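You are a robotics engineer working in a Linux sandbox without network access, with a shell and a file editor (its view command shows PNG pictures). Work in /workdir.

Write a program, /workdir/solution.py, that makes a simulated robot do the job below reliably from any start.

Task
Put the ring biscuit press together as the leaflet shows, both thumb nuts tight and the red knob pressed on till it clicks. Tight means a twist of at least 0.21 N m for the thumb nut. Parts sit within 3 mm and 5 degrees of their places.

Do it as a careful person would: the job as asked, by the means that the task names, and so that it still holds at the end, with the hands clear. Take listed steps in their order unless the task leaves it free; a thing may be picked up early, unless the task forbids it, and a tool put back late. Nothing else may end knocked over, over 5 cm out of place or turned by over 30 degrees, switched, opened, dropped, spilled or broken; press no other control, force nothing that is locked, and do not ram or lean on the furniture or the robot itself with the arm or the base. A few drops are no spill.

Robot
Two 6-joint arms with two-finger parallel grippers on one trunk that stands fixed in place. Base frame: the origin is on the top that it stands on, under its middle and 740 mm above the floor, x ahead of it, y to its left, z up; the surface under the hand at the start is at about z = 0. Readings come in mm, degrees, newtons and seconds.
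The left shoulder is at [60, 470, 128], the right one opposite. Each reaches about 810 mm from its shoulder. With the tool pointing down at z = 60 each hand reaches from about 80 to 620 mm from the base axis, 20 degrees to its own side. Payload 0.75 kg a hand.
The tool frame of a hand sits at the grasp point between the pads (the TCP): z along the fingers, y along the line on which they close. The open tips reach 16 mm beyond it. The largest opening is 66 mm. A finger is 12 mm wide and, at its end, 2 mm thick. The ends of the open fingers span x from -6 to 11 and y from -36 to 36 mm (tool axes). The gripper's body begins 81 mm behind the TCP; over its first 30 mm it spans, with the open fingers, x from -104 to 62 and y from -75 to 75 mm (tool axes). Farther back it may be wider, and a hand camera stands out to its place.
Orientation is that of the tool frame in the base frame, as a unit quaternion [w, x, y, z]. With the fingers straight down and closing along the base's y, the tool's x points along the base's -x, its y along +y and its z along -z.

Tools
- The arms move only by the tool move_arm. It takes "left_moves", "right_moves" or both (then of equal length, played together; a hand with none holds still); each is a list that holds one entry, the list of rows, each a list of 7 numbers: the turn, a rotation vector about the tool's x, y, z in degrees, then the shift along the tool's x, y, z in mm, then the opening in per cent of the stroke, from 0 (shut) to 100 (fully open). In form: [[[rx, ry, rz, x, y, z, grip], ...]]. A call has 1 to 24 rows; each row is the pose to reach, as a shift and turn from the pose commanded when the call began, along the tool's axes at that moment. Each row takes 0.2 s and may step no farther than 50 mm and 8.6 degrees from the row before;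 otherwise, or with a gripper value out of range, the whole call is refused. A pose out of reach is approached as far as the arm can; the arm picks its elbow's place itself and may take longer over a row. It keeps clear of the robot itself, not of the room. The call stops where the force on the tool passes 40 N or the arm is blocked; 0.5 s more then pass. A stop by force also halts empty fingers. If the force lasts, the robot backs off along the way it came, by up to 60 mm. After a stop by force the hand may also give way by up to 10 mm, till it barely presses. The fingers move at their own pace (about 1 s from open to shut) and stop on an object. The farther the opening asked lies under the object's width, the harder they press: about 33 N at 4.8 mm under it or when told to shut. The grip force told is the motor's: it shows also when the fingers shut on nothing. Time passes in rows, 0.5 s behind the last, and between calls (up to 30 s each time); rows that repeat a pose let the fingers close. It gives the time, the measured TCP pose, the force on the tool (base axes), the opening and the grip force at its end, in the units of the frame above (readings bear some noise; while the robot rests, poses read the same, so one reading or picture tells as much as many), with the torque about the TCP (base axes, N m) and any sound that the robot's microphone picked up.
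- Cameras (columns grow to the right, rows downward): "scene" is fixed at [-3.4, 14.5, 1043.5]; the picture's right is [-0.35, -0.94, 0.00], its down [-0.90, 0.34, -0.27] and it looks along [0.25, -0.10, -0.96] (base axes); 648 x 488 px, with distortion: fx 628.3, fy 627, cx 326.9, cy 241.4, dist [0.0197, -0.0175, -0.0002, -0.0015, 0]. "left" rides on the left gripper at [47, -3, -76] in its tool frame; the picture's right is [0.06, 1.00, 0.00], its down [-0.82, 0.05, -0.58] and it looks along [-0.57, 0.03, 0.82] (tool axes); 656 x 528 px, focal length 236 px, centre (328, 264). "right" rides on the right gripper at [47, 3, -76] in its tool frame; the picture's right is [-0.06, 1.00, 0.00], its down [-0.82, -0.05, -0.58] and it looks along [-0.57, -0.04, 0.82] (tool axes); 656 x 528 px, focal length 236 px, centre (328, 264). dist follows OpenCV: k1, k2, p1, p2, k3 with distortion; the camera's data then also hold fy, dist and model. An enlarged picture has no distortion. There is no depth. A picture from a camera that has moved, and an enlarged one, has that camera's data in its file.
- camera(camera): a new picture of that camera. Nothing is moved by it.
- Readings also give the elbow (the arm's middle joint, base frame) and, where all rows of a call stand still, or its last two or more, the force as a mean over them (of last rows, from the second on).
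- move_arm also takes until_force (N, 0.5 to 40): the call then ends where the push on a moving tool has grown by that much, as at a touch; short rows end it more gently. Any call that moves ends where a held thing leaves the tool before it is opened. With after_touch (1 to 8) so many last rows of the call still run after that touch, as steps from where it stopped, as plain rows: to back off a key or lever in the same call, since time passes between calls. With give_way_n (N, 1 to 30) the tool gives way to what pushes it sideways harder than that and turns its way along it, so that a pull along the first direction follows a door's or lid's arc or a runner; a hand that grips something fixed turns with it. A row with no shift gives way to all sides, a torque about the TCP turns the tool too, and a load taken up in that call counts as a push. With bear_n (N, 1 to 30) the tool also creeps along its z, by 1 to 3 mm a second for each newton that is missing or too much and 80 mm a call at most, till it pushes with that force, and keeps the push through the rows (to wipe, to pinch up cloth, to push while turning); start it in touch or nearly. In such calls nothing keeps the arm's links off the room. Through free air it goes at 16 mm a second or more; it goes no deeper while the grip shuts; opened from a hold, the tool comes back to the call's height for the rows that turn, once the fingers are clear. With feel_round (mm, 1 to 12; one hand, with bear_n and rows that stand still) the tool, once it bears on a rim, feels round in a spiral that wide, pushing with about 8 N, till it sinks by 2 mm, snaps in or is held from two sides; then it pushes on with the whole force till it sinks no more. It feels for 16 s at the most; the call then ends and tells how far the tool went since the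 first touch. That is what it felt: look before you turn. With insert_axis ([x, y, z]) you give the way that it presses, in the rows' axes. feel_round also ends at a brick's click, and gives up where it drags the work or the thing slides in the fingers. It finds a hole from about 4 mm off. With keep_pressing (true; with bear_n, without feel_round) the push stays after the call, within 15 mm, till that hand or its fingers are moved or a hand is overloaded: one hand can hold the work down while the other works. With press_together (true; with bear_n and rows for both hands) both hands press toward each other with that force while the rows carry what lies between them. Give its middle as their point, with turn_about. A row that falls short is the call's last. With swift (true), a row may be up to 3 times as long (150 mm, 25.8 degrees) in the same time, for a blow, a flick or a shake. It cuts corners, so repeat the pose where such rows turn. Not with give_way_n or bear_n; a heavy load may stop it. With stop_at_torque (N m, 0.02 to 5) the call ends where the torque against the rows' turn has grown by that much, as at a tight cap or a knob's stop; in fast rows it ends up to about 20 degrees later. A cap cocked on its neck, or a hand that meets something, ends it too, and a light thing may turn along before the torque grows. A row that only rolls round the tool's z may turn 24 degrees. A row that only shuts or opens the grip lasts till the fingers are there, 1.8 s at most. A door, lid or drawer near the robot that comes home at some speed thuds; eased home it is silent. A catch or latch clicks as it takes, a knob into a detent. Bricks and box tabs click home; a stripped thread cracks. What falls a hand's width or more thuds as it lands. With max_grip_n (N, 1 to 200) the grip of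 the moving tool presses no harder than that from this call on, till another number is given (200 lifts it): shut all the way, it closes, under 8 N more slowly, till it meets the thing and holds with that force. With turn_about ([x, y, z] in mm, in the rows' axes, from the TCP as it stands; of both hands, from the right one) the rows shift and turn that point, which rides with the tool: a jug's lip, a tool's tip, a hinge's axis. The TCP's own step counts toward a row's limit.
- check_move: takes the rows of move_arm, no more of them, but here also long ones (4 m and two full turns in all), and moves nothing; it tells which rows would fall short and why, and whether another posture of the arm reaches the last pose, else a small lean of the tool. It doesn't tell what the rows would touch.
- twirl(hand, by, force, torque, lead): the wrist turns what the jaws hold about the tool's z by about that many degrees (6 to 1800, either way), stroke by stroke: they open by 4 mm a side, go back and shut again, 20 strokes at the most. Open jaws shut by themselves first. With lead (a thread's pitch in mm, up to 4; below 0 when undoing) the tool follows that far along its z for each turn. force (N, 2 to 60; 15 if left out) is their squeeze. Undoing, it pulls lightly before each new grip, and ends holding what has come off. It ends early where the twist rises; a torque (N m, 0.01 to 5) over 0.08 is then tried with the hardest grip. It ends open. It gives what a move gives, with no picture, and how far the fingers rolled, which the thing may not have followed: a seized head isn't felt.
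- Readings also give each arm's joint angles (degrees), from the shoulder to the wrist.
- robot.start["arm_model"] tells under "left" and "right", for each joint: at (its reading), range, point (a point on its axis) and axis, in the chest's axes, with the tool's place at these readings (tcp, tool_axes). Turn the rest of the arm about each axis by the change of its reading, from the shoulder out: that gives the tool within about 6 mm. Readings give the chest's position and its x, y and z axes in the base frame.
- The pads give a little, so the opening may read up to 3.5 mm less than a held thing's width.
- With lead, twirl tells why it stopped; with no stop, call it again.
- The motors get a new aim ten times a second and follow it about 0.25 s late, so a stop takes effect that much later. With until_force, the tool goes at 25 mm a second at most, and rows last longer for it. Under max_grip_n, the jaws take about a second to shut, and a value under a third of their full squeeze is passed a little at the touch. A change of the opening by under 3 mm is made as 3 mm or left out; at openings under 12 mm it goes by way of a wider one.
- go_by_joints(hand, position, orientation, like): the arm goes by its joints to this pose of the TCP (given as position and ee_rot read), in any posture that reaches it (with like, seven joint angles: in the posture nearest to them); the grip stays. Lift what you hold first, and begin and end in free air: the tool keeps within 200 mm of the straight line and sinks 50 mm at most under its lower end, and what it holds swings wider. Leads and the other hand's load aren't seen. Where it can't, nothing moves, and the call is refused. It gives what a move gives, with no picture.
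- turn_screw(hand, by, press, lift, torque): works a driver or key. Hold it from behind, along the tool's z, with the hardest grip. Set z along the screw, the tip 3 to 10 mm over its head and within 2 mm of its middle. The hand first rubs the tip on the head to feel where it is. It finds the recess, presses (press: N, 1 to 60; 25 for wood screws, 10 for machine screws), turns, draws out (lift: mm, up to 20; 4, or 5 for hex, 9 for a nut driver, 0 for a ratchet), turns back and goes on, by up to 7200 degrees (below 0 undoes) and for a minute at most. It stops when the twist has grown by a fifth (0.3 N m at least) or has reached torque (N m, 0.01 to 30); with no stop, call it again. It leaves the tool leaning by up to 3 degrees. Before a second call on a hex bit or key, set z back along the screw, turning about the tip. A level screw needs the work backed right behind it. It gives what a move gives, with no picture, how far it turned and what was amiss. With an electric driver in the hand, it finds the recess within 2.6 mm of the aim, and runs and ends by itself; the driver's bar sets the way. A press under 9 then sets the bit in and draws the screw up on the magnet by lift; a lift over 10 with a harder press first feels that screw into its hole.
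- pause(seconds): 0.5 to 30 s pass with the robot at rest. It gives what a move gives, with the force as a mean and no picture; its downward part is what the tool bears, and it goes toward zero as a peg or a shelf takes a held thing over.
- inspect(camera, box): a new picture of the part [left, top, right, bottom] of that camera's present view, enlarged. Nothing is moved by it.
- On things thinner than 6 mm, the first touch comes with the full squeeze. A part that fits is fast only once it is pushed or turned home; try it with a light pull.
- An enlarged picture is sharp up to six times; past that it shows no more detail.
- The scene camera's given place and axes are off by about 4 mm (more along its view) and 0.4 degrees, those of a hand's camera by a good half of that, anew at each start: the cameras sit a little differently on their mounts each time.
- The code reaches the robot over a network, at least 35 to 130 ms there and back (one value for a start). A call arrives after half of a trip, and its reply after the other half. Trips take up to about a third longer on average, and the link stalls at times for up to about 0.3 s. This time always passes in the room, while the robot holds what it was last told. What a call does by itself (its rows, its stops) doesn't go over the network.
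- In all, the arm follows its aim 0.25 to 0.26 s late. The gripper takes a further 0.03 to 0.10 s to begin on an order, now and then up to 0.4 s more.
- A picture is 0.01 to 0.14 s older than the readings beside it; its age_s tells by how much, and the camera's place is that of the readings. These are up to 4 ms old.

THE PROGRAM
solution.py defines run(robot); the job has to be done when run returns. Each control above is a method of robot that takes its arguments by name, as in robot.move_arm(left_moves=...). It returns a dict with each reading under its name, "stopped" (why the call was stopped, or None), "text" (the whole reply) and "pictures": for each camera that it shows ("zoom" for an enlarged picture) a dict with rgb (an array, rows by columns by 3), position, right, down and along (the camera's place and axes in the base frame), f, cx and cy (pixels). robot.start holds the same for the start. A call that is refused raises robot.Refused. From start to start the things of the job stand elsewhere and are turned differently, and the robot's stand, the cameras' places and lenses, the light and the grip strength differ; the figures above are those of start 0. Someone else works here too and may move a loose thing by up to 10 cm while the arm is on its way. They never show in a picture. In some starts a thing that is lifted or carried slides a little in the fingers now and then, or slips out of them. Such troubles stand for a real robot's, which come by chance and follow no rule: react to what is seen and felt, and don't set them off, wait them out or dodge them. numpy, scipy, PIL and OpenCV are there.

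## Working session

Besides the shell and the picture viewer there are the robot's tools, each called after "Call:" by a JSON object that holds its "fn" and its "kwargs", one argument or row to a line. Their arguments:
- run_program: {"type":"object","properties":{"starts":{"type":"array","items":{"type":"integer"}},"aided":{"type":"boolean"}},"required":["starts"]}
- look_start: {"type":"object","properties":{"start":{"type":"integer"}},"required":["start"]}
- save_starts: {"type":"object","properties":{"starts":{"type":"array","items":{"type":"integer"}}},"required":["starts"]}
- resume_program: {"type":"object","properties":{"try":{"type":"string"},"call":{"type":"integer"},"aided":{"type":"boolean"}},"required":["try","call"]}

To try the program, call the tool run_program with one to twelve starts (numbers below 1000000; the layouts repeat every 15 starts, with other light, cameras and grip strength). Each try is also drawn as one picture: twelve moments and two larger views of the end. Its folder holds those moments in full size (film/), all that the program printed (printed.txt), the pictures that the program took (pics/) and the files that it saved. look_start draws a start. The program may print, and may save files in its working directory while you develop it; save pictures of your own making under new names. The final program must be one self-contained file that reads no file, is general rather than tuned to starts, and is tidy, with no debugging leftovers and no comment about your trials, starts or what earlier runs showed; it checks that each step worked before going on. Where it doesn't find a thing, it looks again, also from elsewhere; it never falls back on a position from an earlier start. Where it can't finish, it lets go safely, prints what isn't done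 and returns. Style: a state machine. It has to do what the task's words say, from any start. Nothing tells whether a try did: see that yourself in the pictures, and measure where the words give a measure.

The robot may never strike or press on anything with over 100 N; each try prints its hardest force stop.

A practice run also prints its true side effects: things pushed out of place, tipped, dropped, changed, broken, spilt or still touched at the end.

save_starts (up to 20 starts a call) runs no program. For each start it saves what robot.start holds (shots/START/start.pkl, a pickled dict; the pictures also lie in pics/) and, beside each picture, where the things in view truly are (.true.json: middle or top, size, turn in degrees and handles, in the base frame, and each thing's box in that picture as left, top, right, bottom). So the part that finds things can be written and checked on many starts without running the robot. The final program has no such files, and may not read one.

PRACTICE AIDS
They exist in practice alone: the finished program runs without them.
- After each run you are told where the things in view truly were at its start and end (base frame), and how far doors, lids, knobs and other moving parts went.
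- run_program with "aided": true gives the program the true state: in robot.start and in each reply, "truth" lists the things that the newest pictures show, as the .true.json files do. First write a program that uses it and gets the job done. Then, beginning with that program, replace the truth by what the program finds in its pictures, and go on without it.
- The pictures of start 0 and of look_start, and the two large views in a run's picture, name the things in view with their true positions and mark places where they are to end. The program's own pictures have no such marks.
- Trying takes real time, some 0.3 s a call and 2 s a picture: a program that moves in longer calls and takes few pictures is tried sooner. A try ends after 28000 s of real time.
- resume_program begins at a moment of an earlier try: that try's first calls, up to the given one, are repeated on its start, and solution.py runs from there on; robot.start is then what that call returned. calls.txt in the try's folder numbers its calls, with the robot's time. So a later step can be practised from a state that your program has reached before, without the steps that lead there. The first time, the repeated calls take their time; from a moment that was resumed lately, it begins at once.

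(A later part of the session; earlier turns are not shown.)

```bash
cd /workdir && cat src/h_plan.py
```

```text
# ---------------------------------------------------------------- what is in the way

ROOM_SIDE = 568.0
FIXTURES = [Body('post', Pose(), Shape().turned([(0, 0), (50, 0), (50, 50), (36, 50), (36, 125), (0, 125)])),
            Body('boom', Pose(about(Y, -17), 100 * Z), Shape().turned([(0, 0), (26, 0), (26, 550), (0, 550)])),
            Body('head', Pose(p=(-125, 0, 640)), Shape().turned([(0, 0), (80, 0), (80, 85), (0, 85)]))]
FIXTURES += [Body('foot', Pose(p=flat(p)), Shape().turned([(0, 0), (110, 0), (110, 28), (125, 28), (125, 90), (0, 90)]))
             for p in SHOULDERS.values()]


def arm_balls(shoulder, tools, width, held=None):
    """Centres (for each pose), radii and wanted margins of the balls that fill an arm and what it holds."""
    hand = np.vstack([finger_balls(width), palm_balls(width)] + ([] if held is None else [filling(held)]))
    joints = chain(shoulder, joints_for(shoulder, tools))[1]
    links = [joints[:, i, None] + (joints[:, i + 1, None] - joints[:, i, None]) * np.linspace(first, 1, 6)[:, None]
             for i, first in ((1, 0.45), (2, 0.2))]
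    radii = np.concatenate([hand[:, 3], [42] * 5 + [52] + [38] * 6])
    margins = np.concatenate([np.interp(hand[:, 2], [-70, 10], [8, 1.0]), [12] * 12])
    return np.concatenate([tools(hand[:, :3])] + links, 1), radii, margins


def filling(body):
    """Balls that roughly fill a body."""
    balls = []
    for solid in body.shape.solids:
        half = np.array([*np.broadcast_to(solid.size, 2), (solid.high - solid.low) / 2])
        radius = max(half.min(), 4.0)
        steps = [np.linspace(-h, h, int(2 * h / radius / 1.5) + 1 + (h > 0)) for h in np.maximum(half - radius, 0)]
        grid = np.stack(np.meshgrid(*steps), -1).reshape(-1, 3)
        if solid.round:
            grid[:, :2] *= np.minimum(1, max(half[0] - radius, 0) / (norm(grid[:, :2]) + 1e-6))[:, None]
        centres = body.pose(grid + [*solid.centre, solid.low + half[2]])
        balls.append(np.column_stack([centres, np.full(len(grid), radius)]))
    return np.vstack(balls)


class World:
    """The stand, the parts in place on it, the loose parts and the other things on the table.
    Ghosts are parts that a closer look did not bear out."""

    def __init__(self):
        self.stand, self.placed, self.loose, self.others, self.ghosts = None, {}, [], [], []

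    @property
    def press(self):
        return [self.stand, *self.placed.values()] if self.stand else []

    @property
    def bodies(self):
        return self.press + self.loose + self.others

    def distances(self, centres, skip=(), balls=None):
        """How far each point is from the table, the walls, the things and, if given, a set of balls."""
        found = np.minimum(centres[..., 2], ROOM_SIDE - np.abs(centres[..., 1]))
        for body in self.bodies + FIXTURES:
            near = norm(centres - body.middle) < body.radius + 80
            if near.any() and not any(body is other for other in skip):
                found[near] = np.minimum(found[near], body.distance(centres[near]))
        return found if balls is None else np.minimum(found, ball_distances(centres, balls))

    def slack(self, arm, tools, width, skip=(), balls=None, held=None):
        """For each pose the least clearance of the arm, as a share of the margin that is wanted."""
        centres, radii, margins = arm_balls(arm.shoulder, tools, width, held)
        return ((self.distances(centres, skip, balls) - radii) / margins).min(1)

    def ground(self, x, y):
        """The height of the table, a board or the stand's base at each place."""
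        heights = np.zeros(TABLE_HIGH[::-1] - TABLE_LOW[::-1], np.float32)
        for body in [body for body in self.others if body.kind == 'board'] + self.press[:1]:
            base = body.shape.solids[0]
            outline = body.pose(np.array([(1, 1, 0), (1, -1, 0), (-1, -1, 0), (-1, 1, 0)]) * [*base.size - 3, 0])
            cv2.fillConvexPoly(heights, np.int32(outline[:, :2] - TABLE_LOW), round(base.high + 0.5))
        if self.stand:
            cv2.circle(heights, np.int32(self.stand.pose.p[:2] - TABLE_LOW), 30, 23, 8)
        return cv2.remap(heights, np.float32(x - TABLE_LOW[0]), np.float32(y - TABLE_LOW[1]), cv2.INTER_NEAREST)

    def free_spots(self, part):
        """A few bare places on the table where a part is in nobody's way, best first."""
        spots = np.array([(x, y, 4.0) for x in range(90, 500, 15) for y in range(-400, 401, 15)])
        room = np.min([body.distance(spots) + 20 * (body.kind == 'board') for body in self.bodies + FIXTURES
                       if body is not part], 0)
        costs = np.maximum(part.radius + 45 - room, 0) / 5 + np.maximum(200 - norm(spots - self.stand.pose.p), 0) / 15
        costs += norm(spots - part.middle) / 150 + np.maximum(np.abs(spots[:, 1]) - 330, 0) / 20
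        costs[room < part.shape.high[0] + 28] = np.inf
        chosen = []
        while np.isfinite(costs.min()) and len(chosen) < 4:
            chosen.append(flat(spots[np.argmin(costs)]))
            costs[norm(spots - chosen[-1]) < 90] = np.inf
        return chosen

    def on_stand(self, body):
        """Whether a loose part lies where the press is to be built."""
        points = self.stand.pose.local(filling(body)[:, :3])
        return np.any((np.abs(points[:, 0]) < 95) & (np.abs(points[:, 1]) < 48))


def ball_distances(points, balls):
    centres, radii = balls
    squares = np.sum(points ** 2, -1)[..., None] - 2 * points @ centres.T + np.sum(centres ** 2, -1)
    return (np.sqrt(np.maximum(squares, 0)) - radii).min(-1)


def space_of(arm, tools=None):
    """The balls of an arm where it is, or at poses that it is to take, grown for safety."""
    centres, radii, _ = arm_balls(arm.shoulder, Pose.join([arm.pose if tools is None else tools]), OPEN, arm.held)
    index = np.arange(len(radii))
    wanted = np.flatnonzero((radii > 8) | (index < 8) | (index >= len(finger_balls(OPEN))) & (index % 3 == 0))
    return centres[:, wanted].reshape(-1, 3), np.tile(radii[wanted] + 10, len(centres))


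def posture_cost(arm, tools):
    """How awkward each pose is for the arm; infinite where it is out of reach."""
    q = arm.model.joints(tools, rounds=1)
    cost = (np.maximum(55 - q[..., 2], 0) / 20) ** 2 + (np.maximum(q[..., 2] - 145, 0) / 25) ** 2
    cost += (np.maximum(35 - q[..., 4], 0) / 20) ** 2 + (np.maximum(q[..., 4] - 105, 0) / 15) ** 2
    cost += (q[..., 3] / 110) ** 2 + (q[..., 5] / 150) ** 4
    return np.where(np.all((q > JOINT_LOW) & (q < JOINT_HIGH), -1), cost, np.inf)


def crowding(slack):
    return np.where(slack > 0.3, 1.5 * np.maximum(2 - slack, 0) ** 2, np.inf)


def cheapest(costs, extra, limit=np.inf, tries=40):
    """The index and total of the least cost, where extra(index) adds a part that is slow to work out."""
    best, least = None, limit
    for index in np.argsort(costs)[:tries]:
        if costs[index] >= least:
            break
        total = costs[index] + extra(index)
        if total < least:
            best, least = index, total
    return best, (np.inf if best is None else least)


# ---------------------------------------------------------------- routes

def by_joints(arm, start, end):
    first, last = joints_for(arm.shoulder, start), joints_for(arm.shoulder, end)
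    shares = np.linspace(0, 1, int(np.abs(last - first).max() / 1.5) + 2)
    return chain(arm.shoulder, first + np.outer(shares, last - first))[0]


def route(world, arm, goal):
    """A clear path to a pose: straight out of the start, by the joints, and straight into the goal."""
    start, other = arm.pose, space_of(arm.rig.other(arm))
    width = max(arm.width, arm.opening)
    held = arm.held and arm.held.at(arm.held.pose @ Pose(p=-KINDS[arm.held.kind].slide * Z))

    def survey(tools):
        centres, radii, _ = arm_balls(arm.shoulder, tools, width, held)
        return centres, world.distances(centres, balls=other) - radii

    end_centres, end_room = survey(Pose.join([start, goal]))

    def clear(path, margin=14.0):
        q = joints_for(arm.shoulder, path)
        low, high = np.minimum(JOINT_LOW, q[[0, -1]].min(0)) - 4, np.maximum(JOINT_HIGH, q[[0, -1]].max(0)) + 4
        if np.any((q < low) | (q > high)) or np.abs(np.diff(q, axis=0)).max() > 20:
            return False
        centres, room = survey(path[::2])
        wanted = (end_room[:, None] - 1.5 + 0.12 * norm(centres - end_centres[:, None])).min(0)
        return np.all(room >= np.minimum(wanted, margin))

    def exits(pose):
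        """Ends of straight ways out of a pose, each with a cost; a narrow way costs more."""
        back = unit(flat(-pose.axis) + 1e-3 * flat(arm.shoulder - pose.p))
        shifts = [40 * Z, 90 * Z, 160 * Z, -60 * pose.axis, -130 * pose.axis, 70 * back, 130 * back + 30 * Z]
        ways = [straight(pose, pose.shifted(shift)) for shift in shifts]
        return [(pose, 0)] + [(way[-1], norm(way.p[-1] - pose.p) + 400 * (not clear(way))) for way in ways
                              if np.isfinite(posture_cost(arm, way[-1])) and clear(way, 6.0)]

    pairs = sorted(((first + norm(a.p - b.p) + last, [a, b]) for (a, first), (b, last)
                    in product(exits(start), exits(goal))), key=lambda pair: pair[0])
    random = np.random.default_rng(0)
    trials = [stops for _, stops in pairs]
    for k in range(240):
        a, b = trials[random.integers(len(pairs))]
        middle = (joints_for(arm.shoulder, a) + joints_for(arm.shoulder, b)) / 2
        middle += [0, -12, 0, 0, 0, 0] + random.normal(size=6) * np.array([8, 8, 10, 15, 15, 20]) * (1 + k / 100)
        trials.append([a, chain(arm.shoulder, np.clip(middle, JOINT_LOW, JOINT_HIGH))[0], b])
    for stops in trials:
        legs = [by_joints(arm, a, b) for a, b in zip(stops, stops[1:])]
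        if all(clear(leg) for leg in legs):
            return Pose.join([straight(start, stops[0]), *legs, straight(stops[-1], goal)])
    raise Trouble('no clear way for the %s arm' % arm.side)


# ---------------------------------------------------------------- grips

APPROACH, HOVER = 50.0, 9.0


def holds_of(name):
    """Ways to hold a part: the tool's pose in the part's frame, its lean from the part's axis, and a cost."""
    kind = KINDS[name]
    for lean in np.arange(-45, 46, 7.5) if kind.plate else np.arange(-172.5, 180, 7.5):
        R = tool_rotation(0, lean)
        for rank, place in enumerate(kind.holds):
            if kind.plate:
                point = [place, 0, 4.3 + (finger_balls(0)[:8, :3] - PAD).dot(-R[2]).max()]
                yield Pose(R, point - R @ PAD), lean, (place / 14) ** 2 + (lean / 40) ** 2
            else:
                for short in (0, 3) if 50 < abs(lean) < 130 else (0,):
                    cost = 0.4 * rank + ((abs(lean) - 33) / 45) ** 2 + short / 4
                    yield Pose(R, Z * place - R @ (PAD + Z * short)), lean, cost


def spun(body):
    """The poses in which a part looks the same as it does now."""
    kind, pose = KINDS[body.kind], body.pose
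    if not kind.plate:
        pose = Pose(about(Z, heading(pose.axis)) @ about(Y, angle(pose.axis, Z)), pose.p)
    poses = [pose]
    if kind.reversible:
        poses.append(pose @ Pose().turned(about(Y, 180), body.centre))
    return Pose.join([each @ Pose(about(Z, TURNS[::12] if kind.plate else TURNS)) for each in poses])


class Goal:
    """Poses in which a part may be let go, how far above them it comes in, and how far it may fall at most."""

    def __init__(self, poses, rise, lean=(-180, 180), fall=0.0, seat=False):
        self.poses, self.lean, self.fall, self.seat = poses, lean, fall, seat
        self.heights = np.linspace(0, rise, int(rise / (5 if fall else 20)) + 2)


def seat_goal(world, step):
    name, side = step
    kind = KINDS[name]
    poses = world.stand.pose @ Pose(about(Z, TURNS[::12] if kind.plate else TURNS), (side * POST_X, 0, kind.seat))
    return Goal(poses, kind.gates[0] + HOVER, kind.lean, kind.fall, seat=True)


def table_goals(world, part):
    """Goals on the table, those first that leave the part upright."""
    sketch = sketch_of(part.kind)
    for tilt in KINDS[part.kind].rests:
        for spot in world.free_spots(part):
            R = np.concatenate([about(Z, TURNS) @ about(Y, tilt) @ about(Z, spin) for spin in (0, 180)[:1 + (tilt > 0)]])
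            yield Goal(sketch.rested(Pose(R, spot - R @ part.centre), world)[0], 40.0)


class Grip:
    """A plan: the tool's pose at the pick, the part's pose in the tool, and where the part goes."""

    def __init__(self, arm, part, pick, in_hand, goal, target, cost):
        self.arm, self.part, self.pick, self.in_hand = arm, part, pick, in_hand
        self.goal, self.target, self.cost = goal, target, cost


def gape(name, spare):
    return min(KINDS[name].width + spare, OPEN)


def way_in(tools, goal):
    """How far back along the fingers the hand comes in from outside the posts."""
    under = np.maximum(POST_TOP - tools.p[..., 2] - goal.heights[-1], 0) * goal.seat
    return np.minimum(under, 45 / (norm(flat(tools.axis)) + 0.01))


def put_costs(arm, goal, hold):
    tools = goal.poses @ hold
    tops = tools.shifted(Z * goal.heights[-1])
    passed = Pose.join([tools, tops, tops.shifted(-way_in(tools, goal)[:, None] * tools.axis)])
    return posture_cost(arm, passed).reshape(3, -1).mean(0)


def put_crowding(world, arm, part, goal, target, hold):
    """The cost of what is near the hand as it brings a part, lets go and leaves; and how far the part has to fall."""
    width, tool = gape(part.kind, 8), target @ hold
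    costs = crowding(world.slack(arm, tool.shifted(np.outer(goal.heights, Z)), width, [part]))
    totals = np.maximum.accumulate(costs[::-1])[::-1] + goal.heights / 10
    totals[goal.heights > goal.fall] = np.inf
    lowest = np.argmin(totals)
    if not goal.fall and np.isfinite(totals[lowest]):
        backs = tool.shifted(np.outer(np.linspace(15, max(way_in(tool, goal), 45), 5), -tool.axis))
        leaving = world.slack(arm, backs, width, [part])
        coming = world.slack(arm, backs.shifted(Z * goal.heights[-1]), width, [part], held=part.at(hold.inv()))
        totals[lowest] += crowding(np.minimum(leaving, coming)).max() / 2
    return totals[lowest], goal.heights[lowest]


def pick_crowding(world, arm, part, tool):
    shifts = np.vstack([np.outer([0, 15, 30, APPROACH], -tool.axis), np.outer([20, APPROACH], Z)])
    return crowding(world.slack(arm, tool.shifted(shifts), gape(part.kind, 16), [part])).max()


def plan_put(world, arm, part, goal, hold, limit=np.inf):
    """The best of a goal's poses for a part that is held in a certain way, and its cost; or None."""
    index, cost = cheapest(put_costs(arm, goal, hold),
                           lambda i: put_crowding(world, arm, part, goal, goal.poses[i], hold)[0], limit)
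    return None if index is None else (goal.poses[index], cost)


def plan_grip(world, arms, part, goal, shunned=()):
    """The best way for one of the arms to take a part and bring it to a goal, or None."""
    kind, poses, options = KINDS[part.kind], spun(part), []
    bare, palm, fingers = part.at(Pose()), palm_balls(kind.width), finger_balls(kind.width + 3)
    arms = [arm for arm in arms if norm(part.middle - arm.shoulder) < 760]
    for hold, lean, cost in holds_of(part.kind):
        if not goal.lean[0] <= lean <= goal.lean[1] or np.min(bare.distance(hold(palm[:, :3])) - palm[:, 3]) < 5 \
                or np.min(bare.distance(hold(fingers[:, :3])) - fingers[:, 3]) < 0:
            continue
        picks = poses @ hold
        picks = picks[picks.axis[:, 2] < -0.2]
        for arm in arms if len(picks) else ():
            passed = Pose.join([picks.shifted(shift) for shift in (0 * Z, -APPROACH * picks.axis, APPROACH * Z)])
            costs = cost + posture_cost(arm, passed).reshape(3, -1).mean(0) + 3 * picks.R[:, 2, 1] ** 2
            costs += max(-np.sign(arm.shoulder[1]) * part.middle[1], 0) / 40
            costs += sum(2.0 * (picks.gap(failed)[1] < 25) for failed in shunned)
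            if np.isfinite(costs.min()):
                options.append((costs.min(), put_costs(arm, goal, hold).min(), arm, hold, picks, costs))
    best = None
    for least_pick, least_put, arm, hold, picks, costs in sorted(options, key=lambda option: option[0] + option[1]):
        limit = best.cost if best else np.inf
        if least_pick + least_put >= limit:
            break
        index, cost = cheapest(costs, lambda i: pick_crowding(world, arm, part, picks[i]), limit - least_put)
        put = None if index is None else plan_put(world, arm, part, goal, hold, limit - cost)
        if put:
            best = Grip(arm, part, picks[index], hold.inv(), goal, put[0], cost + put[1])
    return best


def plan_aside(world, arms, part, goal=None, shunned=()):
    """A way to put a part down elsewhere: if a goal is given, so that it can be brought there next,
    or else stands more upright than now."""
    spare, start = None, part.pose
    for aside in table_goals(world, part):
        grip = plan_grip(world, arms, part, aside, shunned)
        if grip and goal:
            part.pose = grip.target
            onward = plan_grip(world, arms, part, goal)
            part.pose = start
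            if not onward:
                spare = spare or (grip if angle(grip.target.axis, Z) < angle(start.axis, Z) - 30 else None)
                continue
        if grip:
            return grip
    return spare


class Turning:
    """A way to turn a nut: the hand swings clockwise about the post, from a first azimuth through an arc."""
    GAPE, DRAWN_BACK = 38.0, Pose(p=-27 * Z)

    def __init__(self, arm, point, lean, first=0.0, arc=0.0):
        self.arm, self.point, self.lean, self.first, self.arc = arm, point, lean, first, arc

    def tools(self, turn, drop=0.0):
        R = tool_rotation(self.first - turn, self.lean)
        return Pose(R, self.point - np.multiply.outer(drop, Z) - R @ PAD)


def plan_turning(world, arms, nut, point):
    """A long and easy swing of a hand about a nut, with the pads at a point."""
    options, turns = [], np.arange(0, 720, 7.5)
    for arm, lean in product(arms, (0, 5, 10, 15, 19, 23, 27, 33)):
        tools = Turning(arm, point, lean).tools(turns)
        slack = world.slack(arm, tools, Turning.GAPE, [nut])
        costs = posture_cost(arm, tools) + 8 * np.maximum(1.3 - slack, 0) ** 2
        fine = (costs < 6) & np.isfinite(posture_cost(arm, tools @ Turning.DRAWN_BACK))
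        fine[1:] &= np.abs(np.diff(joints_for(arm.shoulder, tools), axis=0)).max(1) < 15
        for first, steps in product(range(48), range(5, 33)):
            swept = slice(first, first + steps + 1)
            if fine[swept].all():
                options.append((costs[swept].mean() + 0.15 * costs[swept].max() + lean / 12 + 50 / steps,
                                Turning(arm, point, lean, -turns[first], 7.5 * steps)))
    if not options:
        raise Trouble('no way to turn the nut')
    return min(options, key=lambda option: option[0])[1]


def plan_push(world, arms, knob, top):
    """An arm and a pose for pushing down on the knob with the shut fingertips."""
    turns, tilts = [part.ravel() for part in np.meshgrid(TURNS, np.arange(0, 46, 5.0))]
    R = tool_rotation(turns, tilts)
    tools, options = Pose(R, top - R @ TIP), []
    for arm in arms:
        costs = np.maximum(posture_cost(arm, tools.shifted(25 * Z)), posture_cost(arm, tools)) + (tilts / 25) ** 2
        index, cost = cheapest(costs + norm(arm.pose.p - top) / 300,
                               lambda i: crowding(world.slack(arm, tools[i:i + 1], 0, [knob]))[0])
        if index is not None:
            options.append((cost, arm, tools[index]))
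    if not options:
        raise Trouble('no way to push on the knob')
    return min(options, key=lambda option: option[0])[1:]


def plan_look(world, arm, point, distance, cost_of, balls):
    """A pose from which the hand's camera sees a point beside the fingers; cost_of rates the lines of sight."""
    sight = about(Y, -13) @ Z
    turns, tilts, spans = [part.ravel() for part in np.meshgrid(TURNS, np.arange(-15, 76, 10.0), [1, 1.25])]
    R = tool_rotation(turns, tilts)
    tools = Pose(R, point - apply(R, arm.mount.p + np.outer(spans * distance, sight)))
    costs = posture_cost(arm, tools) + cost_of(R @ sight) + 2 * (spans - 1) + norm(tools.p - arm.pose.p) / 600

    def near(i):
        return crowding(world.slack(arm, tools[i:i + 1], OPEN, balls=balls) / 2.5)[0] \
            + 20 * (world.distances(tools[i](PAD[None]))[0] < 35)

    index, _ = cheapest(costs, near, tries=200)
    if index is None:
        raise Trouble('no place to look from')
    return tools[index]
```

```bash
cd /workdir && sed -n 1,330p src/x_job.py
```

```text
# ---------------------------------------------------------------- the job

STOCK = [('leaflet', 1), ('board', 2), ('knob', 1), ('cup', 1), ('yoke', 1), ('bridge', 1), ('dish', 1), ('plunger', 1),
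         ('sleeve', 2), ('die', 1), ('nut', 2), ('barrel', 1)]
STATIONS = np.array([(x, y * side, 20) for x, y in ((300, 250), (470, 280), (140, 170), (280, 480), (400, 40))
                     for side in (1, -1)])
RECEIVERS = {'cup': 'yoke', 'die': 'cup', 'barrel': 'cup', 'plunger': 'barrel', 'bridge': 'plunger', 'knob': 'plunger'}
SEEN = 0.42
FREE_TURN = NUT_TRAVEL / PITCH * 360 + 60
TIGHT = 0.21 + 0.07
FAULTS = (Trouble, ValueError, IndexError, np.linalg.LinAlgError, cv2.error)


def box(xs, ys, zs=(0, 60)):
    return np.array([(x, y, z) for x in xs for y in ys for z in zs], float)


class Job:
    """The state machine. Each state is a method that returns the next one."""

    def __init__(self, robot):
        self.rig, self.world = Rig(robot), World()
        self.done, self.troubles, self.shunned, self.stations = [], Counter(), [], []
        self.step, self.picks, self.turned = LEAFLET_ORDER[0], Counter(), Counter()
        self.arm = self.grip = self.target = self.turning = None
        self.fall, self.gates, self.attempts, self.twists, self.upset = 0.0, [], 0, [], False

    def run(self):
        state = self.rise
        while state:
            try:
                state = state()
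            except FAULTS as trouble:
                print('Trouble at the %s: %s' % (self.step[0], trouble))
                self.troubles[self.step] += 1
                state = self.recover if self.troubles[self.step] <= 6 else self.finish

    # ------------------------------------------------------------ moving and looking

    def go(self, arm, pose):
        """Move a hand by a clear way; if there is none, the other hand makes way first."""
        try:
            path = route(self.world, arm, pose)
        except Trouble:
            self.park(self.rig.other(arm))
            path = route(self.world, arm, pose)
        arm.drive(path)

    def park(self, arm):
        side = np.sign(arm.shoulder[1])
        pose = Pose(tool_rotation(-80 * side, 20), (290, 420 * side, 300))
        if max(arm.pose.gap(pose)) > 25:
            arm.drive(route(self.world, arm, pose))

    def park_both(self):
        """Park the higher hand first; a hand that finds no way out is first drawn back and up a little."""
        for arm in sorted(self.rig.arms, key=lambda arm: -arm.pose.p[2]):
            try:
                self.park(arm)
            except Trouble:
                arm.line(arm.pose.shifted(30 * Z - 30 * arm.pose.axis))
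        for arm in self.rig.arms:
            self.park(arm)

    def is_clear(self, arm, busy):
        return self.world.slack(arm, Pose.join([arm.pose]), OPEN, balls=busy)[0] > 2

    def make_room(self, poses):
        """Park the idle hand if it is where the working hand is to go."""
        idle = self.rig.other(self.arm)
        if not self.is_clear(idle, space_of(self.arm, Pose.join(poses))):
            self.park(idle)

    def watch(self, point, poses):
        """Bring the idle hand to where it sees a point from the side, clear of poses that the working hand takes."""
        idle, tool = self.rig.other(self.arm), self.arm.pose
        busy, ahead = space_of(self.arm, Pose.join([tool, *poses])), unit(flat(tool.axis - 0.3 * tool.R[:, 0]))

        def cost_of(sights):
            return 4 * (unit(flat(sights)) @ ahead) ** 2 + ((angle(sights, -Z) - 65) / 20) ** 2

        camera = self.rig.camera(idle)
        across, down, depth = camera.local(point)
        in_view = 0 < depth < 400 and -0.9 < down / depth < -0.2 and abs(across / depth) < 0.6
        if not (in_view and cost_of(point - camera.p) < 1.5 and self.is_clear(idle, busy)):
            with suppress(Trouble):
                idle.drive(route(self.world, idle, plan_look(self.world, idle, point, 270, cost_of, busy)))

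    def anchor(self, arm, view, others=()):
        """Learn from the press in a picture where the hand's camera truly was; tells whether it could."""
        press = self.world.press
        doubt = arm.model.expected(arm.q, press[0].middle)
        for leeway in (0, within((12, 12, 1), (0.3, 0.3, 4))):
            fit = locate([view], press, [*others, *self.world.loose], doubt + leeway)
            if fit.score > SEEN and fit.count > 60:
                arm.model.learn(arm.q, fit)
                view.camera, view.screens = self.rig.camera(arm), self.rig.screens(arm)
                return True
        return False

    def press_views(self, points, others=()):
        """Pictures round some points from the hands that see the press, and from one whose load hides it."""
        marks = np.vstack([self.world.stand.pose([(-POST_X, 0, 190), (POST_X, 0, 190), (0, 0, 30)]), points])
        arms = sorted(self.rig.arms, key=lambda arm: arm is not self.arm)
        views = [self.rig.snap(arm, None if arm is self.arm else marks, 20) for arm in arms]
        anchored = [self.anchor(arm, view, others) for arm, view in zip(arms, views)]
        if not any(anchored):
            raise Trouble('the stand is not seen')
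        return [view for arm, view, sure in zip(arms, views, anchored) if sure or arm.held]

    # ------------------------------------------------------------ states: finding the things

    def rise(self):
        for arm in self.rig.arms:
            way = Z + unit(flat(arm.shoulder - arm.pose.p))
            arm.line(arm.pose.shifted(way * max(300 - arm.pose.p[2], 0)), pace=25)
        return self.survey

    def survey(self):
        """Look over the table from the scene's camera and from both hands, parked at its sides."""
        rig, world = self.rig, self.world
        self.arm, self.upset = None, False
        self.park_both()
        scene = rig.snap(None, box((20, 620), (-540, 520)), grain=0.75)
        hands = [rig.snap(arm, box((60, 560), np.sign(arm.shoulder[1]) * np.array([-60, 440])), grain=0.85)
                 for arm in rig.arms]
        if not self.find_stand([scene]) and not world.stand and not self.find_stand(hands):
            self.stations = self.stations or list(STATIONS)
            for arm in rig.arms:
                x, y, _ = self.stations.pop(0)
                self.go(arm, Pose(tool_rotation(0, 10), (x, np.sign(y) * np.clip(abs(y), 200, 420), 340)))
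            if not self.find_stand([rig.snap(None, box((20, 620), (-540, 520)), grain=0.75)]):
                raise Trouble('the stand is not found')
            return self.survey
        for arm, view in zip(rig.arms, hands):
            if not self.anchor(arm, view):
                self.look_at(arm, world.stand.middle)
        self.take_stock([scene, *hands])
        self.stations = [ghost.middle for ghost in world.ghosts[-1:]] + list(STATIONS)
        return self.audit if self.picks else self.search

    def audit(self):
        """See whether trouble has unseated the last part, or has left the next one on the press."""
        world, name = self.world, self.step[0]
        if self.done and not self.turned[self.done[-1]]:
            last = self.done[-1]
            part = world.placed.pop(last)
            if not self.judge(last, part.pose):
                world.placed[last] = part
            if last not in world.placed:
                self.done.pop()
        if self.turned[self.step] < 360 and (world.placed.pop(self.step, None) or self.missing(name)):
            self.judge(self.step, seat_goal(world, self.step).poses[0])
        return self.search

    def find_stand(self, views):
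        """Find the stand, and let what is on it follow if it has been moved."""
        world, found = self.world, None
        if world.stand:
            fit = locate(views, world.press, world.loose, within((15, 15, 2), (0.3, 0.3, 5)))
            found = Find(views[0], world.stand, World(), fit) if fit.score > SEEN else None
        if not found:
            found = find(views, 'stand', World())
            if not found or found.quality < 0.3:
                return False
        pose = found.grounded(world).pose
        world.stand = world.stand or Body('stand', pose)
        if world.stand.pose.R[:, 0] @ pose.R[:, 0] < 0:
            pose = pose @ Pose(about(Z, 180))
        if max(world.stand.pose.gap(pose)) > 3:
            motion = pose @ world.stand.pose.inv()
            for body in world.press:
                body.pose = motion @ body.pose
        return True

    def look_at(self, arm, point):
        """Look down on a place from well above it."""
        pose = plan_look(self.world, arm, point, 360, lambda sights: ((angle(sights, -Z) - 25) / 20) ** 2,
                         space_of(self.rig.other(arm)))
        self.go(arm, pose)
        view = self.rig.snap(arm, point[None], 220, grain=0.85)
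        self.anchor(arm, view)
        return view

    def missing(self, kind):
        return dict(STOCK)[kind] - sum(body.kind == kind for body in self.world.bodies)

    def take_stock(self, views):
        """Forget the things that the pictures do not bear out, and search them for those that are missing."""
        world = self.world
        for kind, _ in STOCK:
            store = world.loose if kind in KINDS else world.others
            for body in [body for body in store if body.kind == kind]:
                store.remove(body)
                found = weigh(views, body, world, within((5, 5, 3), 3 if kind in KINDS else (0.4, 0.4, 2)))
                if found.gain > -0.5:
                    store.append(found.grounded(world) if found.quality > 0.55 else body)
        for kind, _ in STOCK:
            for _ in range(self.missing(kind)):
                found = find(views, kind, world)
                if not found or found.gain < 0.6:
                    break
                (world.loose if kind in KINDS else world.others).append(found.grounded(world))

    def search(self):
        """As long as a thing is missing, look from one more place."""
        if not any(self.missing(kind) for kind, _ in STOCK) or not self.stations:
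            return self.choose
        point = self.stations.pop(0)
        arm = min(self.rig.arms, key=lambda arm: norm(arm.shoulder - point))
        with suppress(Trouble):
            self.park(self.rig.other(arm))
            view = self.look_at(arm, point)
            self.take_stock([view, self.rig.snap(None, box((20, 620), (-540, 520)), grain=0.75)])
        return self.search

    # ------------------------------------------------------------ states: taking a part

    def choose(self):
        """Take up the leaflet's next step: plan to bring its part, or first to put down what hinders that."""
        world, arms = self.world, self.rig.arms
        if len(self.done) == len(LEAFLET_ORDER):
            return self.finish
        self.step = LEAFLET_ORDER[len(self.done)]
        name, goal = self.step[0], seat_goal(world, self.step)
        if self.step in world.placed:
            return {'nut': self.reach_nut, 'knob': self.press_knob}.get(name, self.tick_off)
        parts = sorted((body for body in world.loose if body.kind == name), key=lambda body: norm(body.middle - goal.poses.p[0]))
        self.picks[self.step] += 1
        if not parts or self.picks[self.step] > 14:
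            raise Trouble('it is not found, or not to be had')
        near = sorted((body for body in world.loose if body.kind != name), key=lambda body: body.distance(parts[0].middle))
        plans = [partial(plan_aside, part=body) for body in near if world.on_stand(body)]
        plans += [partial(plan_grip, part=part, goal=goal) for part in parts]
        plans += [partial(plan_aside, part=part, goal=goal) for part in parts]
        plans += [partial(plan_aside, part=body) for body in near[:2] if body.distance(parts[0].middle) < 110]
        self.grip = next(filter(None, (plan(world, arms, shunned=self.shunned) for plan in plans)), None)
        if not self.grip:
            world.loose.remove(parts[0])
            world.ghosts.append(parts[0])
            raise Trouble('no way to take it')
        self.arm = self.grip.arm
        return self.reach

    def tick_off(self):
        self.done.append(self.step)
        self.shunned = []
        return self.choose

    def reach(self):
        """Bring the open hand before the part."""
        arm, grip = self.arm, self.grip
        before = grip.pick.shifted(-APPROACH * grip.pick.axis)
        self.make_room([before, grip.pick])
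        arm.opening = gape(grip.part.kind, 16)
        self.shunned.append(grip.pick)
        self.go(arm, before)
        self.shunned.pop()
        return self.inspect_part

    def inspect_part(self):
        """See the part from close by, since it may lie otherwise than it seemed, or have been moved."""
        arm, grip, world, part = self.arm, self.grip, self.world, self.grip.part
        whole, close = self.rig.snap(arm), self.rig.snap(arm, corners(part), 15)
        world.loose.remove(part)
        found = weigh([close], part, world, within((8, 8, 4), 5))
        if found.quality < 0.75:
            other = find([whole], part.kind, world, part.middle, 140)
            if other and not alike(other.body, found.body):
                other = weigh([self.rig.snap(arm, corners(other.body), 15)], other.body, world, within((3, 3, 4), 5))
                found = max(found, other, key=lambda each: each.gain - 1e3 * (each.quality < 0.35))
        if found.quality < 0.35:
            world.ghosts.append(part)
            raise Trouble('the %s is not where it seemed to be' % part.kind)
        old, part.pose = part.at(part.pose), twin(found.body, part)
        world.loose.append(part)
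        tilt = angle(old.pose.axis, part.pose.axis)
        if KINDS[part.kind].plate:
            motion = part.pose @ old.pose.inv()
        else:
            motion = Pose().turned(swing(old.pose.axis, part.pose.axis), old.middle).shifted(part.middle - old.middle)
        grip.pick = motion @ grip.pick
        rise = sunk(part, world) * Z
        if tilt > 12 or old.pose.gap(motion @ old.pose)[1] > 12 or norm(part.middle - old.middle) > 22 \
                or not np.isfinite(pick_crowding(world, arm, part, grip.pick.shifted(rise + Z))):
            part.pose = part.pose.shifted(rise)
            return self.choose
        return self.grasp

    def grasp(self):
        arm, grip, world, part = self.arm, self.grip, self.world, self.grip.part
        self.shunned.append(grip.pick)
        arm.settle(grip.pick.shifted(-25 * grip.pick.axis), tries=1)
        arm.line(grip.pick.shifted(-3 * grip.pick.axis), pace=9)
        arm.line(grip.pick)
        arm.grip(0)
        if not arm.spans(part.kind):
            arm.grip(gape(part.kind, 16))
            arm.line(grip.pick.shifted(-APPROACH * grip.pick.axis))
            raise Trouble('the fingers did not close on the %s' % part.kind)
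        planned = arm.pose.inv() @ grip.pick
        arm.held = part.at((planned @ grip.in_hand).shifted(-Y * planned(PAD)[1]))
        world.loose.remove(part)
        if part.kind == 'sleeve' and abs(part.pose.axis[2]) > 0.99 and 48 < part.middle[2] < 56:
            world.others.append(Body('peg', Pose(p=flat(part.middle) + 6 * Z)))
        return self.lift

    def lift(self):
        """Lift the part straight up, off the posts if it is on them; under an arm's foot, draw it out first."""
        arm, load = self.arm, self.arm.load
        kind, balls = KINDS[load.kind], filling(load)
        height = APPROACH
        if self.world.on_stand(load) and load.pose.p[2] > kind.seat - 5:
            height = max(height, kind.seat + kind.gates[0] + HOVER - load.pose.p[2])
        for foot in FIXTURES[-2:]:
            overlap = 12 - np.min(foot.distance(flat(balls[:, :3]) + 50 * Z) - balls[:, 3])
            if overlap > 0:
                arm.line(arm.pose.shifted(6 * Z))
                arm.line(arm.pose.shifted(3 * Z + overlap * unit(flat(load.middle - foot.middle))))
        if arm.line(arm.pose.shifted(Z * height)) or not arm.holding:
            raise Trouble('the %s did not come up' % load.kind)
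        return self.check_hold

    def check_hold(self):
        """See how the part sits in the fingers before it is carried."""
        self.see_load()
        self.attempts = 0
        return self.carry

    def see_load(self, views=None):
```

```bash
cd /workdir && sed -n 330,650p src/x_job.py
```

```text
    def see_load(self, views=None):
        """Fit the held part in pictures. It may have slid down between the pads, or swung about them."""
        arm, others = self.arm, self.world.bodies
        views = views or [self.rig.snap(arm, np.vstack([corners(arm.load), corners(arm.load) - 20 * Z]), 15)]
        tool, across, load = arm.pose, arm.pose.R[:, 1], arm.load
        pads = tool([(3, side * arm.width / 2, z) for side in (1, -1) for z in (-8, 3, 14)])
        slides = [Pose(p=slide * (across * across[2] - Z)) for slide in range(7, 50, 7)]
        slides = [slide for slide in slides if load.moved(slide).distance(pads).min() < 7]
        fit = locate(views, [load], others, within(2.5, 5), tool(PAD))
        fit = relocate(views, load, others, within((4, 2, 4), (3, 7, 3), tool.R), slides, fit)
        if fit.score < 0.55:
            swings = [Pose().turned(about(across, turn), tool(PAD)) for turn in range(-90, 91, 15)]
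            fit = relocate(views, load, others, within((7, 2, 7), (4, 9, 4), tool.R), swings, fit)
        if fit.score < 0.36:
            raise Trouble('the %s is not seen in the hand' % load.kind)
        arm.held = load.moved(tool.inv() @ fit.motion)

    # ------------------------------------------------------------ states: putting it in place

    def tool_for(self, height, offset=0 * Z):
        """The tool's pose that holds the part at a height over its target."""
        return self.target.shifted(Z * height + offset) @ self.arm.held.pose.inv()

    def height(self):
        return self.arm.load.pose.p[2] - self.target.p[2]

    def dangles(self):
        """Whether a long part has slid so far that it hangs by its very end."""
        held = self.arm.held
        return KINDS[held.kind].slide > 0 and held.pose.local(PAD)[2] > held.shape.high[2] - 2

    def carry(self):
        """Bring the part over its place. If it is held lower than planned, it may be let go a little early."""
        arm, goal, kind = self.arm, self.grip.goal, KINDS[self.arm.held.kind]
        for early in (0, 3):
            hold = arm.held.pose.inv().shifted(early * Z)
            put = plan_put(self.world, arm, arm.load, goal, hold)
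            if put:
                break
        if not put or (goal.seat and self.dangles()):
            return self.set_aside
        self.target = put[0]
        self.fall = put_crowding(self.world, arm, arm.load, goal, self.target, hold)[1]
        tops = self.tool_for(goal.heights[-1] + 3).shifted(np.outer([1, 0.5, 0], goal.seat * kind.slide * Z))
        lowest, highest = self.tool_for(self.fall), tops[np.argmax(np.isfinite(posture_cost(arm, tops)) | [False, False, True])]
        way = [lowest, highest, lowest.shifted(-45 * lowest.axis)]
        self.make_room(way)
        self.go(arm, highest)
        if not goal.seat:
            return self.put_down
        self.watch(self.target.p + Z * goal.heights[-1], way)
        self.gates = kind.gates
        return self.align

    def set_aside(self):
        """Find a place on the table for the part as it is held; failing that, take it back to where it was."""
        arm, grip = self.arm, self.grip
        for goal in table_goals(self.world, arm.load):
            if plan_put(self.world, arm, arm.load, goal, arm.held.pose.inv()):
                grip.goal = goal
                return self.carry
        self.target = sketch_of(arm.held.kind).rested(Pose.join([grip.pick @ arm.held.pose]), self.world)[0][0]
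        self.go(arm, self.tool_for(APPROACH))
        return self.put_down

    def put_down(self):
        arm = self.arm
        with suppress(Trouble):
            self.see_load()
        arm.line(self.tool_for(7))
        arm.line(self.tool_for(-2.5), pace=4, free=False)
        self.world.loose.append(arm.load.at(Pose(arm.load.pose.R, flat(arm.load.pose.p) + Z * self.target.p[2])))
        self.let_go(-45 * arm.pose.axis)
        return self.survey if self.upset else self.choose

    def let_go(self, away):
        arm, name = self.arm, self.arm.held.kind
        arm.held = None
        arm.grip(gape(name, 8))
        arm.line(arm.pose.shifted(away), pace=15)

    def receiver(self):
        return self.world.placed.get((RECEIVERS.get(self.step[0]), 0))

    def align(self):
        """See from both hands how the part sits in the fingers and where its way in lies."""
        arm, world, receiver = self.arm, self.world, self.receiver()
        views = self.press_views(np.vstack([corners(arm.load), self.target.p + Z * self.gates[0]]), [arm.load])
        self.see_load(views)
        if receiver:
            others = [body for body in world.bodies if body is not receiver] + [arm.load]
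            found = refine(views, [receiver], others, within((0.7, 0.7, 0.3), 0.4), receiver.middle)
            receiver.pose = found.motion @ receiver.pose
        begun = len(self.gates) < len(KINDS[self.step[0]].gates)
        if angle(arm.load.pose.axis, Z) > 12 or (self.dangles() and not begun):
            if self.attempts > 3 or begun:
                raise Trouble('it has turned in the fingers')
            self.attempts += 1
            return self.carry
        if not KINDS[self.step[0]].plate:
            self.target = Pose(swing(arm.load.pose.axis, Z) @ arm.load.pose.R, self.target.p)
        return self.insert

    def lower(self, height):
        """Lower the part by short stages, so that it is never pushed hard; tells whether it got to a height."""
        stage = self.height()
        while stage > height:
            stage = max(self.height() - 12, height)
            if self.arm.line(self.tool_for(stage), pace=6, free=False) or self.height() > stage + 7.5:
                return False
        return True

    def pass_gate(self, gate, offset):
        """Line the part up just over a hole or a post and lower it with a light push; stir it if it catches."""
        arm, plate = self.arm, KINDS[self.step[0]].plate
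        points = [(-POST_X, 0, 0), (POST_X, 0, 0)] if plate else [(0, 0, 0)]
        for above in (6, 4.5, 3.5, 3, 2.5):
            arm.line(self.tool_for(gate + above, offset))
            if norm(flat(arm.load.pose(points) - self.target(points) - offset)).max() < 1.1 - above / 8:
                break
        below = max(gate - 7, -3)
        pushing = self.tool_for(below, offset)
        stopped = arm.line(pushing, pace=4, free=False)
        for width in (1.3, 2.6)[:1 + self.attempts]:
            if stopped or self.height() < max(below, 0) + 3:
                break
            phases = np.arange(22) * 45.0
            sizes = width * np.sin(np.linspace(0.3, np.pi, 22)) ** 0.5
            turns = about(Z, plate * np.degrees(sizes / POST_X) * 0.6 * level(phases * 0.6)[:, 1])
            stopped = arm.follow(pushing.turned(turns, self.target.p).shifted(level(phases) * sizes[:, None]), free=False)
        if not arm.holding:
            raise Trouble('it has left the fingers')
        return self.height() < max(below, 0) + 3

    def insert(self):
        """Lower the part through its gates and onto its seat, and let go there."""
        arm, receiver, kind = self.arm, self.receiver(), KINDS[self.step[0]]
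        self.rig.sounds = ''
        for gate in self.gates:
            first = gate == kind.gates[0]
            offset = flat(receiver.pose(Z * receiver.shape.high[2]) - self.target.p) if receiver and first else 0 * Z
            if not (first or self.lower(gate + 12)) or not self.pass_gate(gate, offset):
                return self.back_out
        if self.height() > self.fall + 1 and not self.lower(self.fall - 2):
            return self.back_out
        self.let_go(Z * (POST_TOP + 25 - arm.pose.p[2]) if kind.plate else -45 * arm.pose.axis)
        return self.verify

    def back_out(self):
        """The part has caught: raise it over the gate that it has to pass."""
        self.attempts, gates = self.attempts + 1, KINDS[self.step[0]].gates
        if self.attempts > 4:
            raise Trouble('it does not go in')
        self.gates = [gate for gate in gates if gate < self.height() + 6] or gates
        self.arm.line(self.tool_for(max(self.gates[0] + 6, self.height() + 3)))
        return self.align

    def verify(self):
        if not self.judge(self.step, self.target):
            raise Trouble('it is not seen in its place')
        return self.choose

    def judge(self, step, seat):
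        """Look for a step's part on and over its seat, and tell whether it is seen.
        On its seat it counts as placed; otherwise it counts as loose, to be taken again."""
        world, part = self.world, Body(step[0], seat)
        rises = [Pose(p=Z * rise) for rise in np.arange(-3, KINDS[part.kind].gates[0] + 10, 9)]
        views = self.press_views(np.vstack([corners(part), corners(part) + rises[-1].p]), [part])
        fit = locate(views, [part], world.bodies, within(1.5, 1.5))
        if fit.score < 0.58:
            other = relocate(views, part, world.bodies, within(5, 10), rises, fit)
            in_colour = max(Find(view, part, world, other).quality for view in views)
            if (other.worth if part.kind == 'plunger' else in_colour) > 0.54:
                fit = other
        if fit.score < 0.47:
            return False
        errors = np.abs(change_of(fit.motion, part.middle)) - 1.5 * np.sqrt(np.diag(fit.doubt))
        part.pose = fit.motion @ part.pose
        if np.any(errors[:5] > (2.6, 2.6, 3 if part.pose.p[2] > seat.p[2] else 12, 3.2, 3.2)):
            world.loose.append(part)
        else:
            world.placed[step] = part
        return True

    # ------------------------------------------------------------ states: the nuts and the knob

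    def reach_nut(self):
        """Bring a hand round the nut, at the beginning of its swing."""
        nut = self.world.placed[self.step]
        point = seat_goal(self.world, self.step).poses.p[0] + 12.5 * Z
        self.turning = turning = plan_turning(self.world, self.rig.arms, nut, point)
        self.arm = arm = turning.arm
        above, swings = turning.tools(0) @ turning.DRAWN_BACK, turning.tools(np.linspace(0, turning.arc, 6))
        self.make_room([above, swings])
        arm.opening, self.twists = turning.GAPE, []
        self.go(arm, above)
        self.watch(point, [swings])
        self.anchor(arm, self.rig.snap(arm))
        arm.line(turning.tools(0, self.nut_drop()))
        return self.spin

    def nut_drop(self, turn=0):
        return np.minimum((self.turned[self.step] + turn) / 360 * PITCH, NUT_TRAVEL)

    def twist(self):
        """The twist that the nut takes from the hand, the wrist's friction included."""
        return self.arm.torque @ self.arm.pose.axis / self.arm.pose.axis[2]

    def swing_hand(self, turns, drops, opening):
        """Open or shut the fingers, then swing the hand quickly about the nut."""
        arm = self.arm
        commands = arm.commands(arm.model.joints(self.turning.tools(turns, drops)))[0]
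        stopped = arm.send(Pose.join([arm.sent, commands]), opening, swift=True)
        if stopped or (opening == 0 and not arm.spans('nut')):
            raise Trouble('the hand lost its hold on it: %s' % stopped)

    def swing_back(self, turn):
        """Let go of the nut and swing back in an arch, so that the fingertips cannot catch the bridge."""
        turns = np.linspace(turn, 0, int(turn / 24) + 2)
        self.swing_hand(np.array([turn, *turns, 0]), self.nut_drop() - np.append(np.full(len(turns) + 1, 9), 0),
                        self.turning.GAPE)

    def spin(self):
        """Run the nut down its thread by one quick stroke."""
        self.arm.settle(self.turning.tools(0, self.nut_drop()), within=2.5, tries=2)
        arc = min(self.turning.arc, FREE_TURN - self.turned[self.step])
        if arc < 30:
            return self.tighten
        turns = np.linspace(0, arc, int(arc / 24) + 2)[1:]
        self.swing_hand(turns, self.nut_drop(turns), 0)
        self.turned[self.step] = FREE_TURN if self.twist() > 0.22 else self.turned[self.step] + arc
        self.swing_back(arc)
        return self.spin

    def tighten(self):
        """Turn the nut on in small steps, till its twist has twice been read as tight."""
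        arm, turn = self.arm, 0.0
        arm.grip(0)
        while sum(twist > TIGHT for twist in self.twists) < 2 and sum(twist > 0.16 for twist in self.twists) < 10:
            stride = 8 if max(self.twists[-3:], default=0) > 0.13 else 22
            if turn + stride > self.turning.arc:
                self.turned[self.step] += turn
                self.swing_back(turn)
                if self.turned[self.step] > FREE_TURN + 1500:
                    raise Trouble('it does not come tight')
                return self.spin
            turn += stride
            stopped = arm.follow(self.turning.tools(turn - stride * np.array([2, 1, 0]) / 3, NUT_TRAVEL), free=False)
            if stopped or not arm.spans('nut'):
                raise Trouble('the hand lost its hold on it: %s' % stopped)
            self.twists.append(self.twist())
        arm.grip(self.turning.GAPE)
        arm.line(self.turning.tools(turn) @ Turning.DRAWN_BACK)
        return self.check_nut

    def check_nut(self):
        """The nut has to be down on the bridge, and to have taken enough twist."""
        nut, seat = self.world.placed.pop(self.step), seat_goal(self.world, self.step).poses[0]
        nut.pose = seat.shifted(-NUT_TRAVEL * Z)
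        fit = locate(self.press_views(corners(nut), [nut]), [nut], self.world.bodies, within((0.7, 0.7, 3), 1))
        self.world.placed[self.step] = nut
        gap = change_of(fit.motion, nut.middle)[2]
        if max(self.twists) < TIGHT - 0.03 or (fit.score > 0.5 and gap > 3):
            self.turned[self.step] = FREE_TURN - max(gap - 1.5, 0) / PITCH * 360
            raise Trouble('it is not tight')
        print('A nut is tight: the twist was read as %.2f N m.' % max(self.twists))
        return self.tick_off

    def press_knob(self):
        """Push on the knob with the shut fingertips, ever harder, till it is heard to snap on."""
        knob = self.world.placed[self.step]
        if 'snap' not in self.rig.sounds:
            arm, touch = plan_push(self.world, self.rig.arms, knob, knob.pose(Z * knob.shape.high[2]))
            self.arm = arm
            self.make_room([touch])
            arm.opening = 0
            self.go(arm, touch.shifted(25 * Z))
            self.anchor(arm, self.rig.snap(arm))
            arm.settle(touch.shifted(7 * Z), within=2, tries=2)
            for depth in np.arange(2, 45, 4.0):
                stopped = arm.follow(touch.shifted(np.outer([2 - depth, -depth], Z)), free=False, hold=2)
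                if stopped or 'snap' in self.rig.sounds or arm.force[2] > 33:
                    break
            arm.line(touch.shifted(35 * Z), free=False)
        if 'snap' not in self.rig.sounds:
            raise Trouble('it did not click')
        return self.tick_off

    # ------------------------------------------------------------ states: trouble and the end

    def recover(self):
        """Put down what is still held, and look afresh."""
        arm, self.upset = self.arm, True
        if arm and arm.holding:
            if self.world.on_stand(arm.load):
                self.lift()
            return self.set_aside
        if arm and (arm.held or arm.opening == 0):
            arm.grip(gape(arm.held.kind, 8) if arm.held else Turning.GAPE)
            arm.held = None
        for arm in self.rig.arms:
            arm.opening = OPEN if arm.pose.p[2] > 260 else arm.opening
        return self.survey

    def finish(self):
        """Let go of anything that is held, take the hands clear and tell what is left undone."""
        with suppress(*FAULTS):
            state = self.recover
            while state != self.survey:
                state = state()
        with suppress(*FAULTS):
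            self.park_both()
        undone = [name for name, _ in LEAFLET_ORDER[len(self.done):]]
        print('Not done: %s.' % ', '.join(undone) if undone else 'The press is put together.')
```

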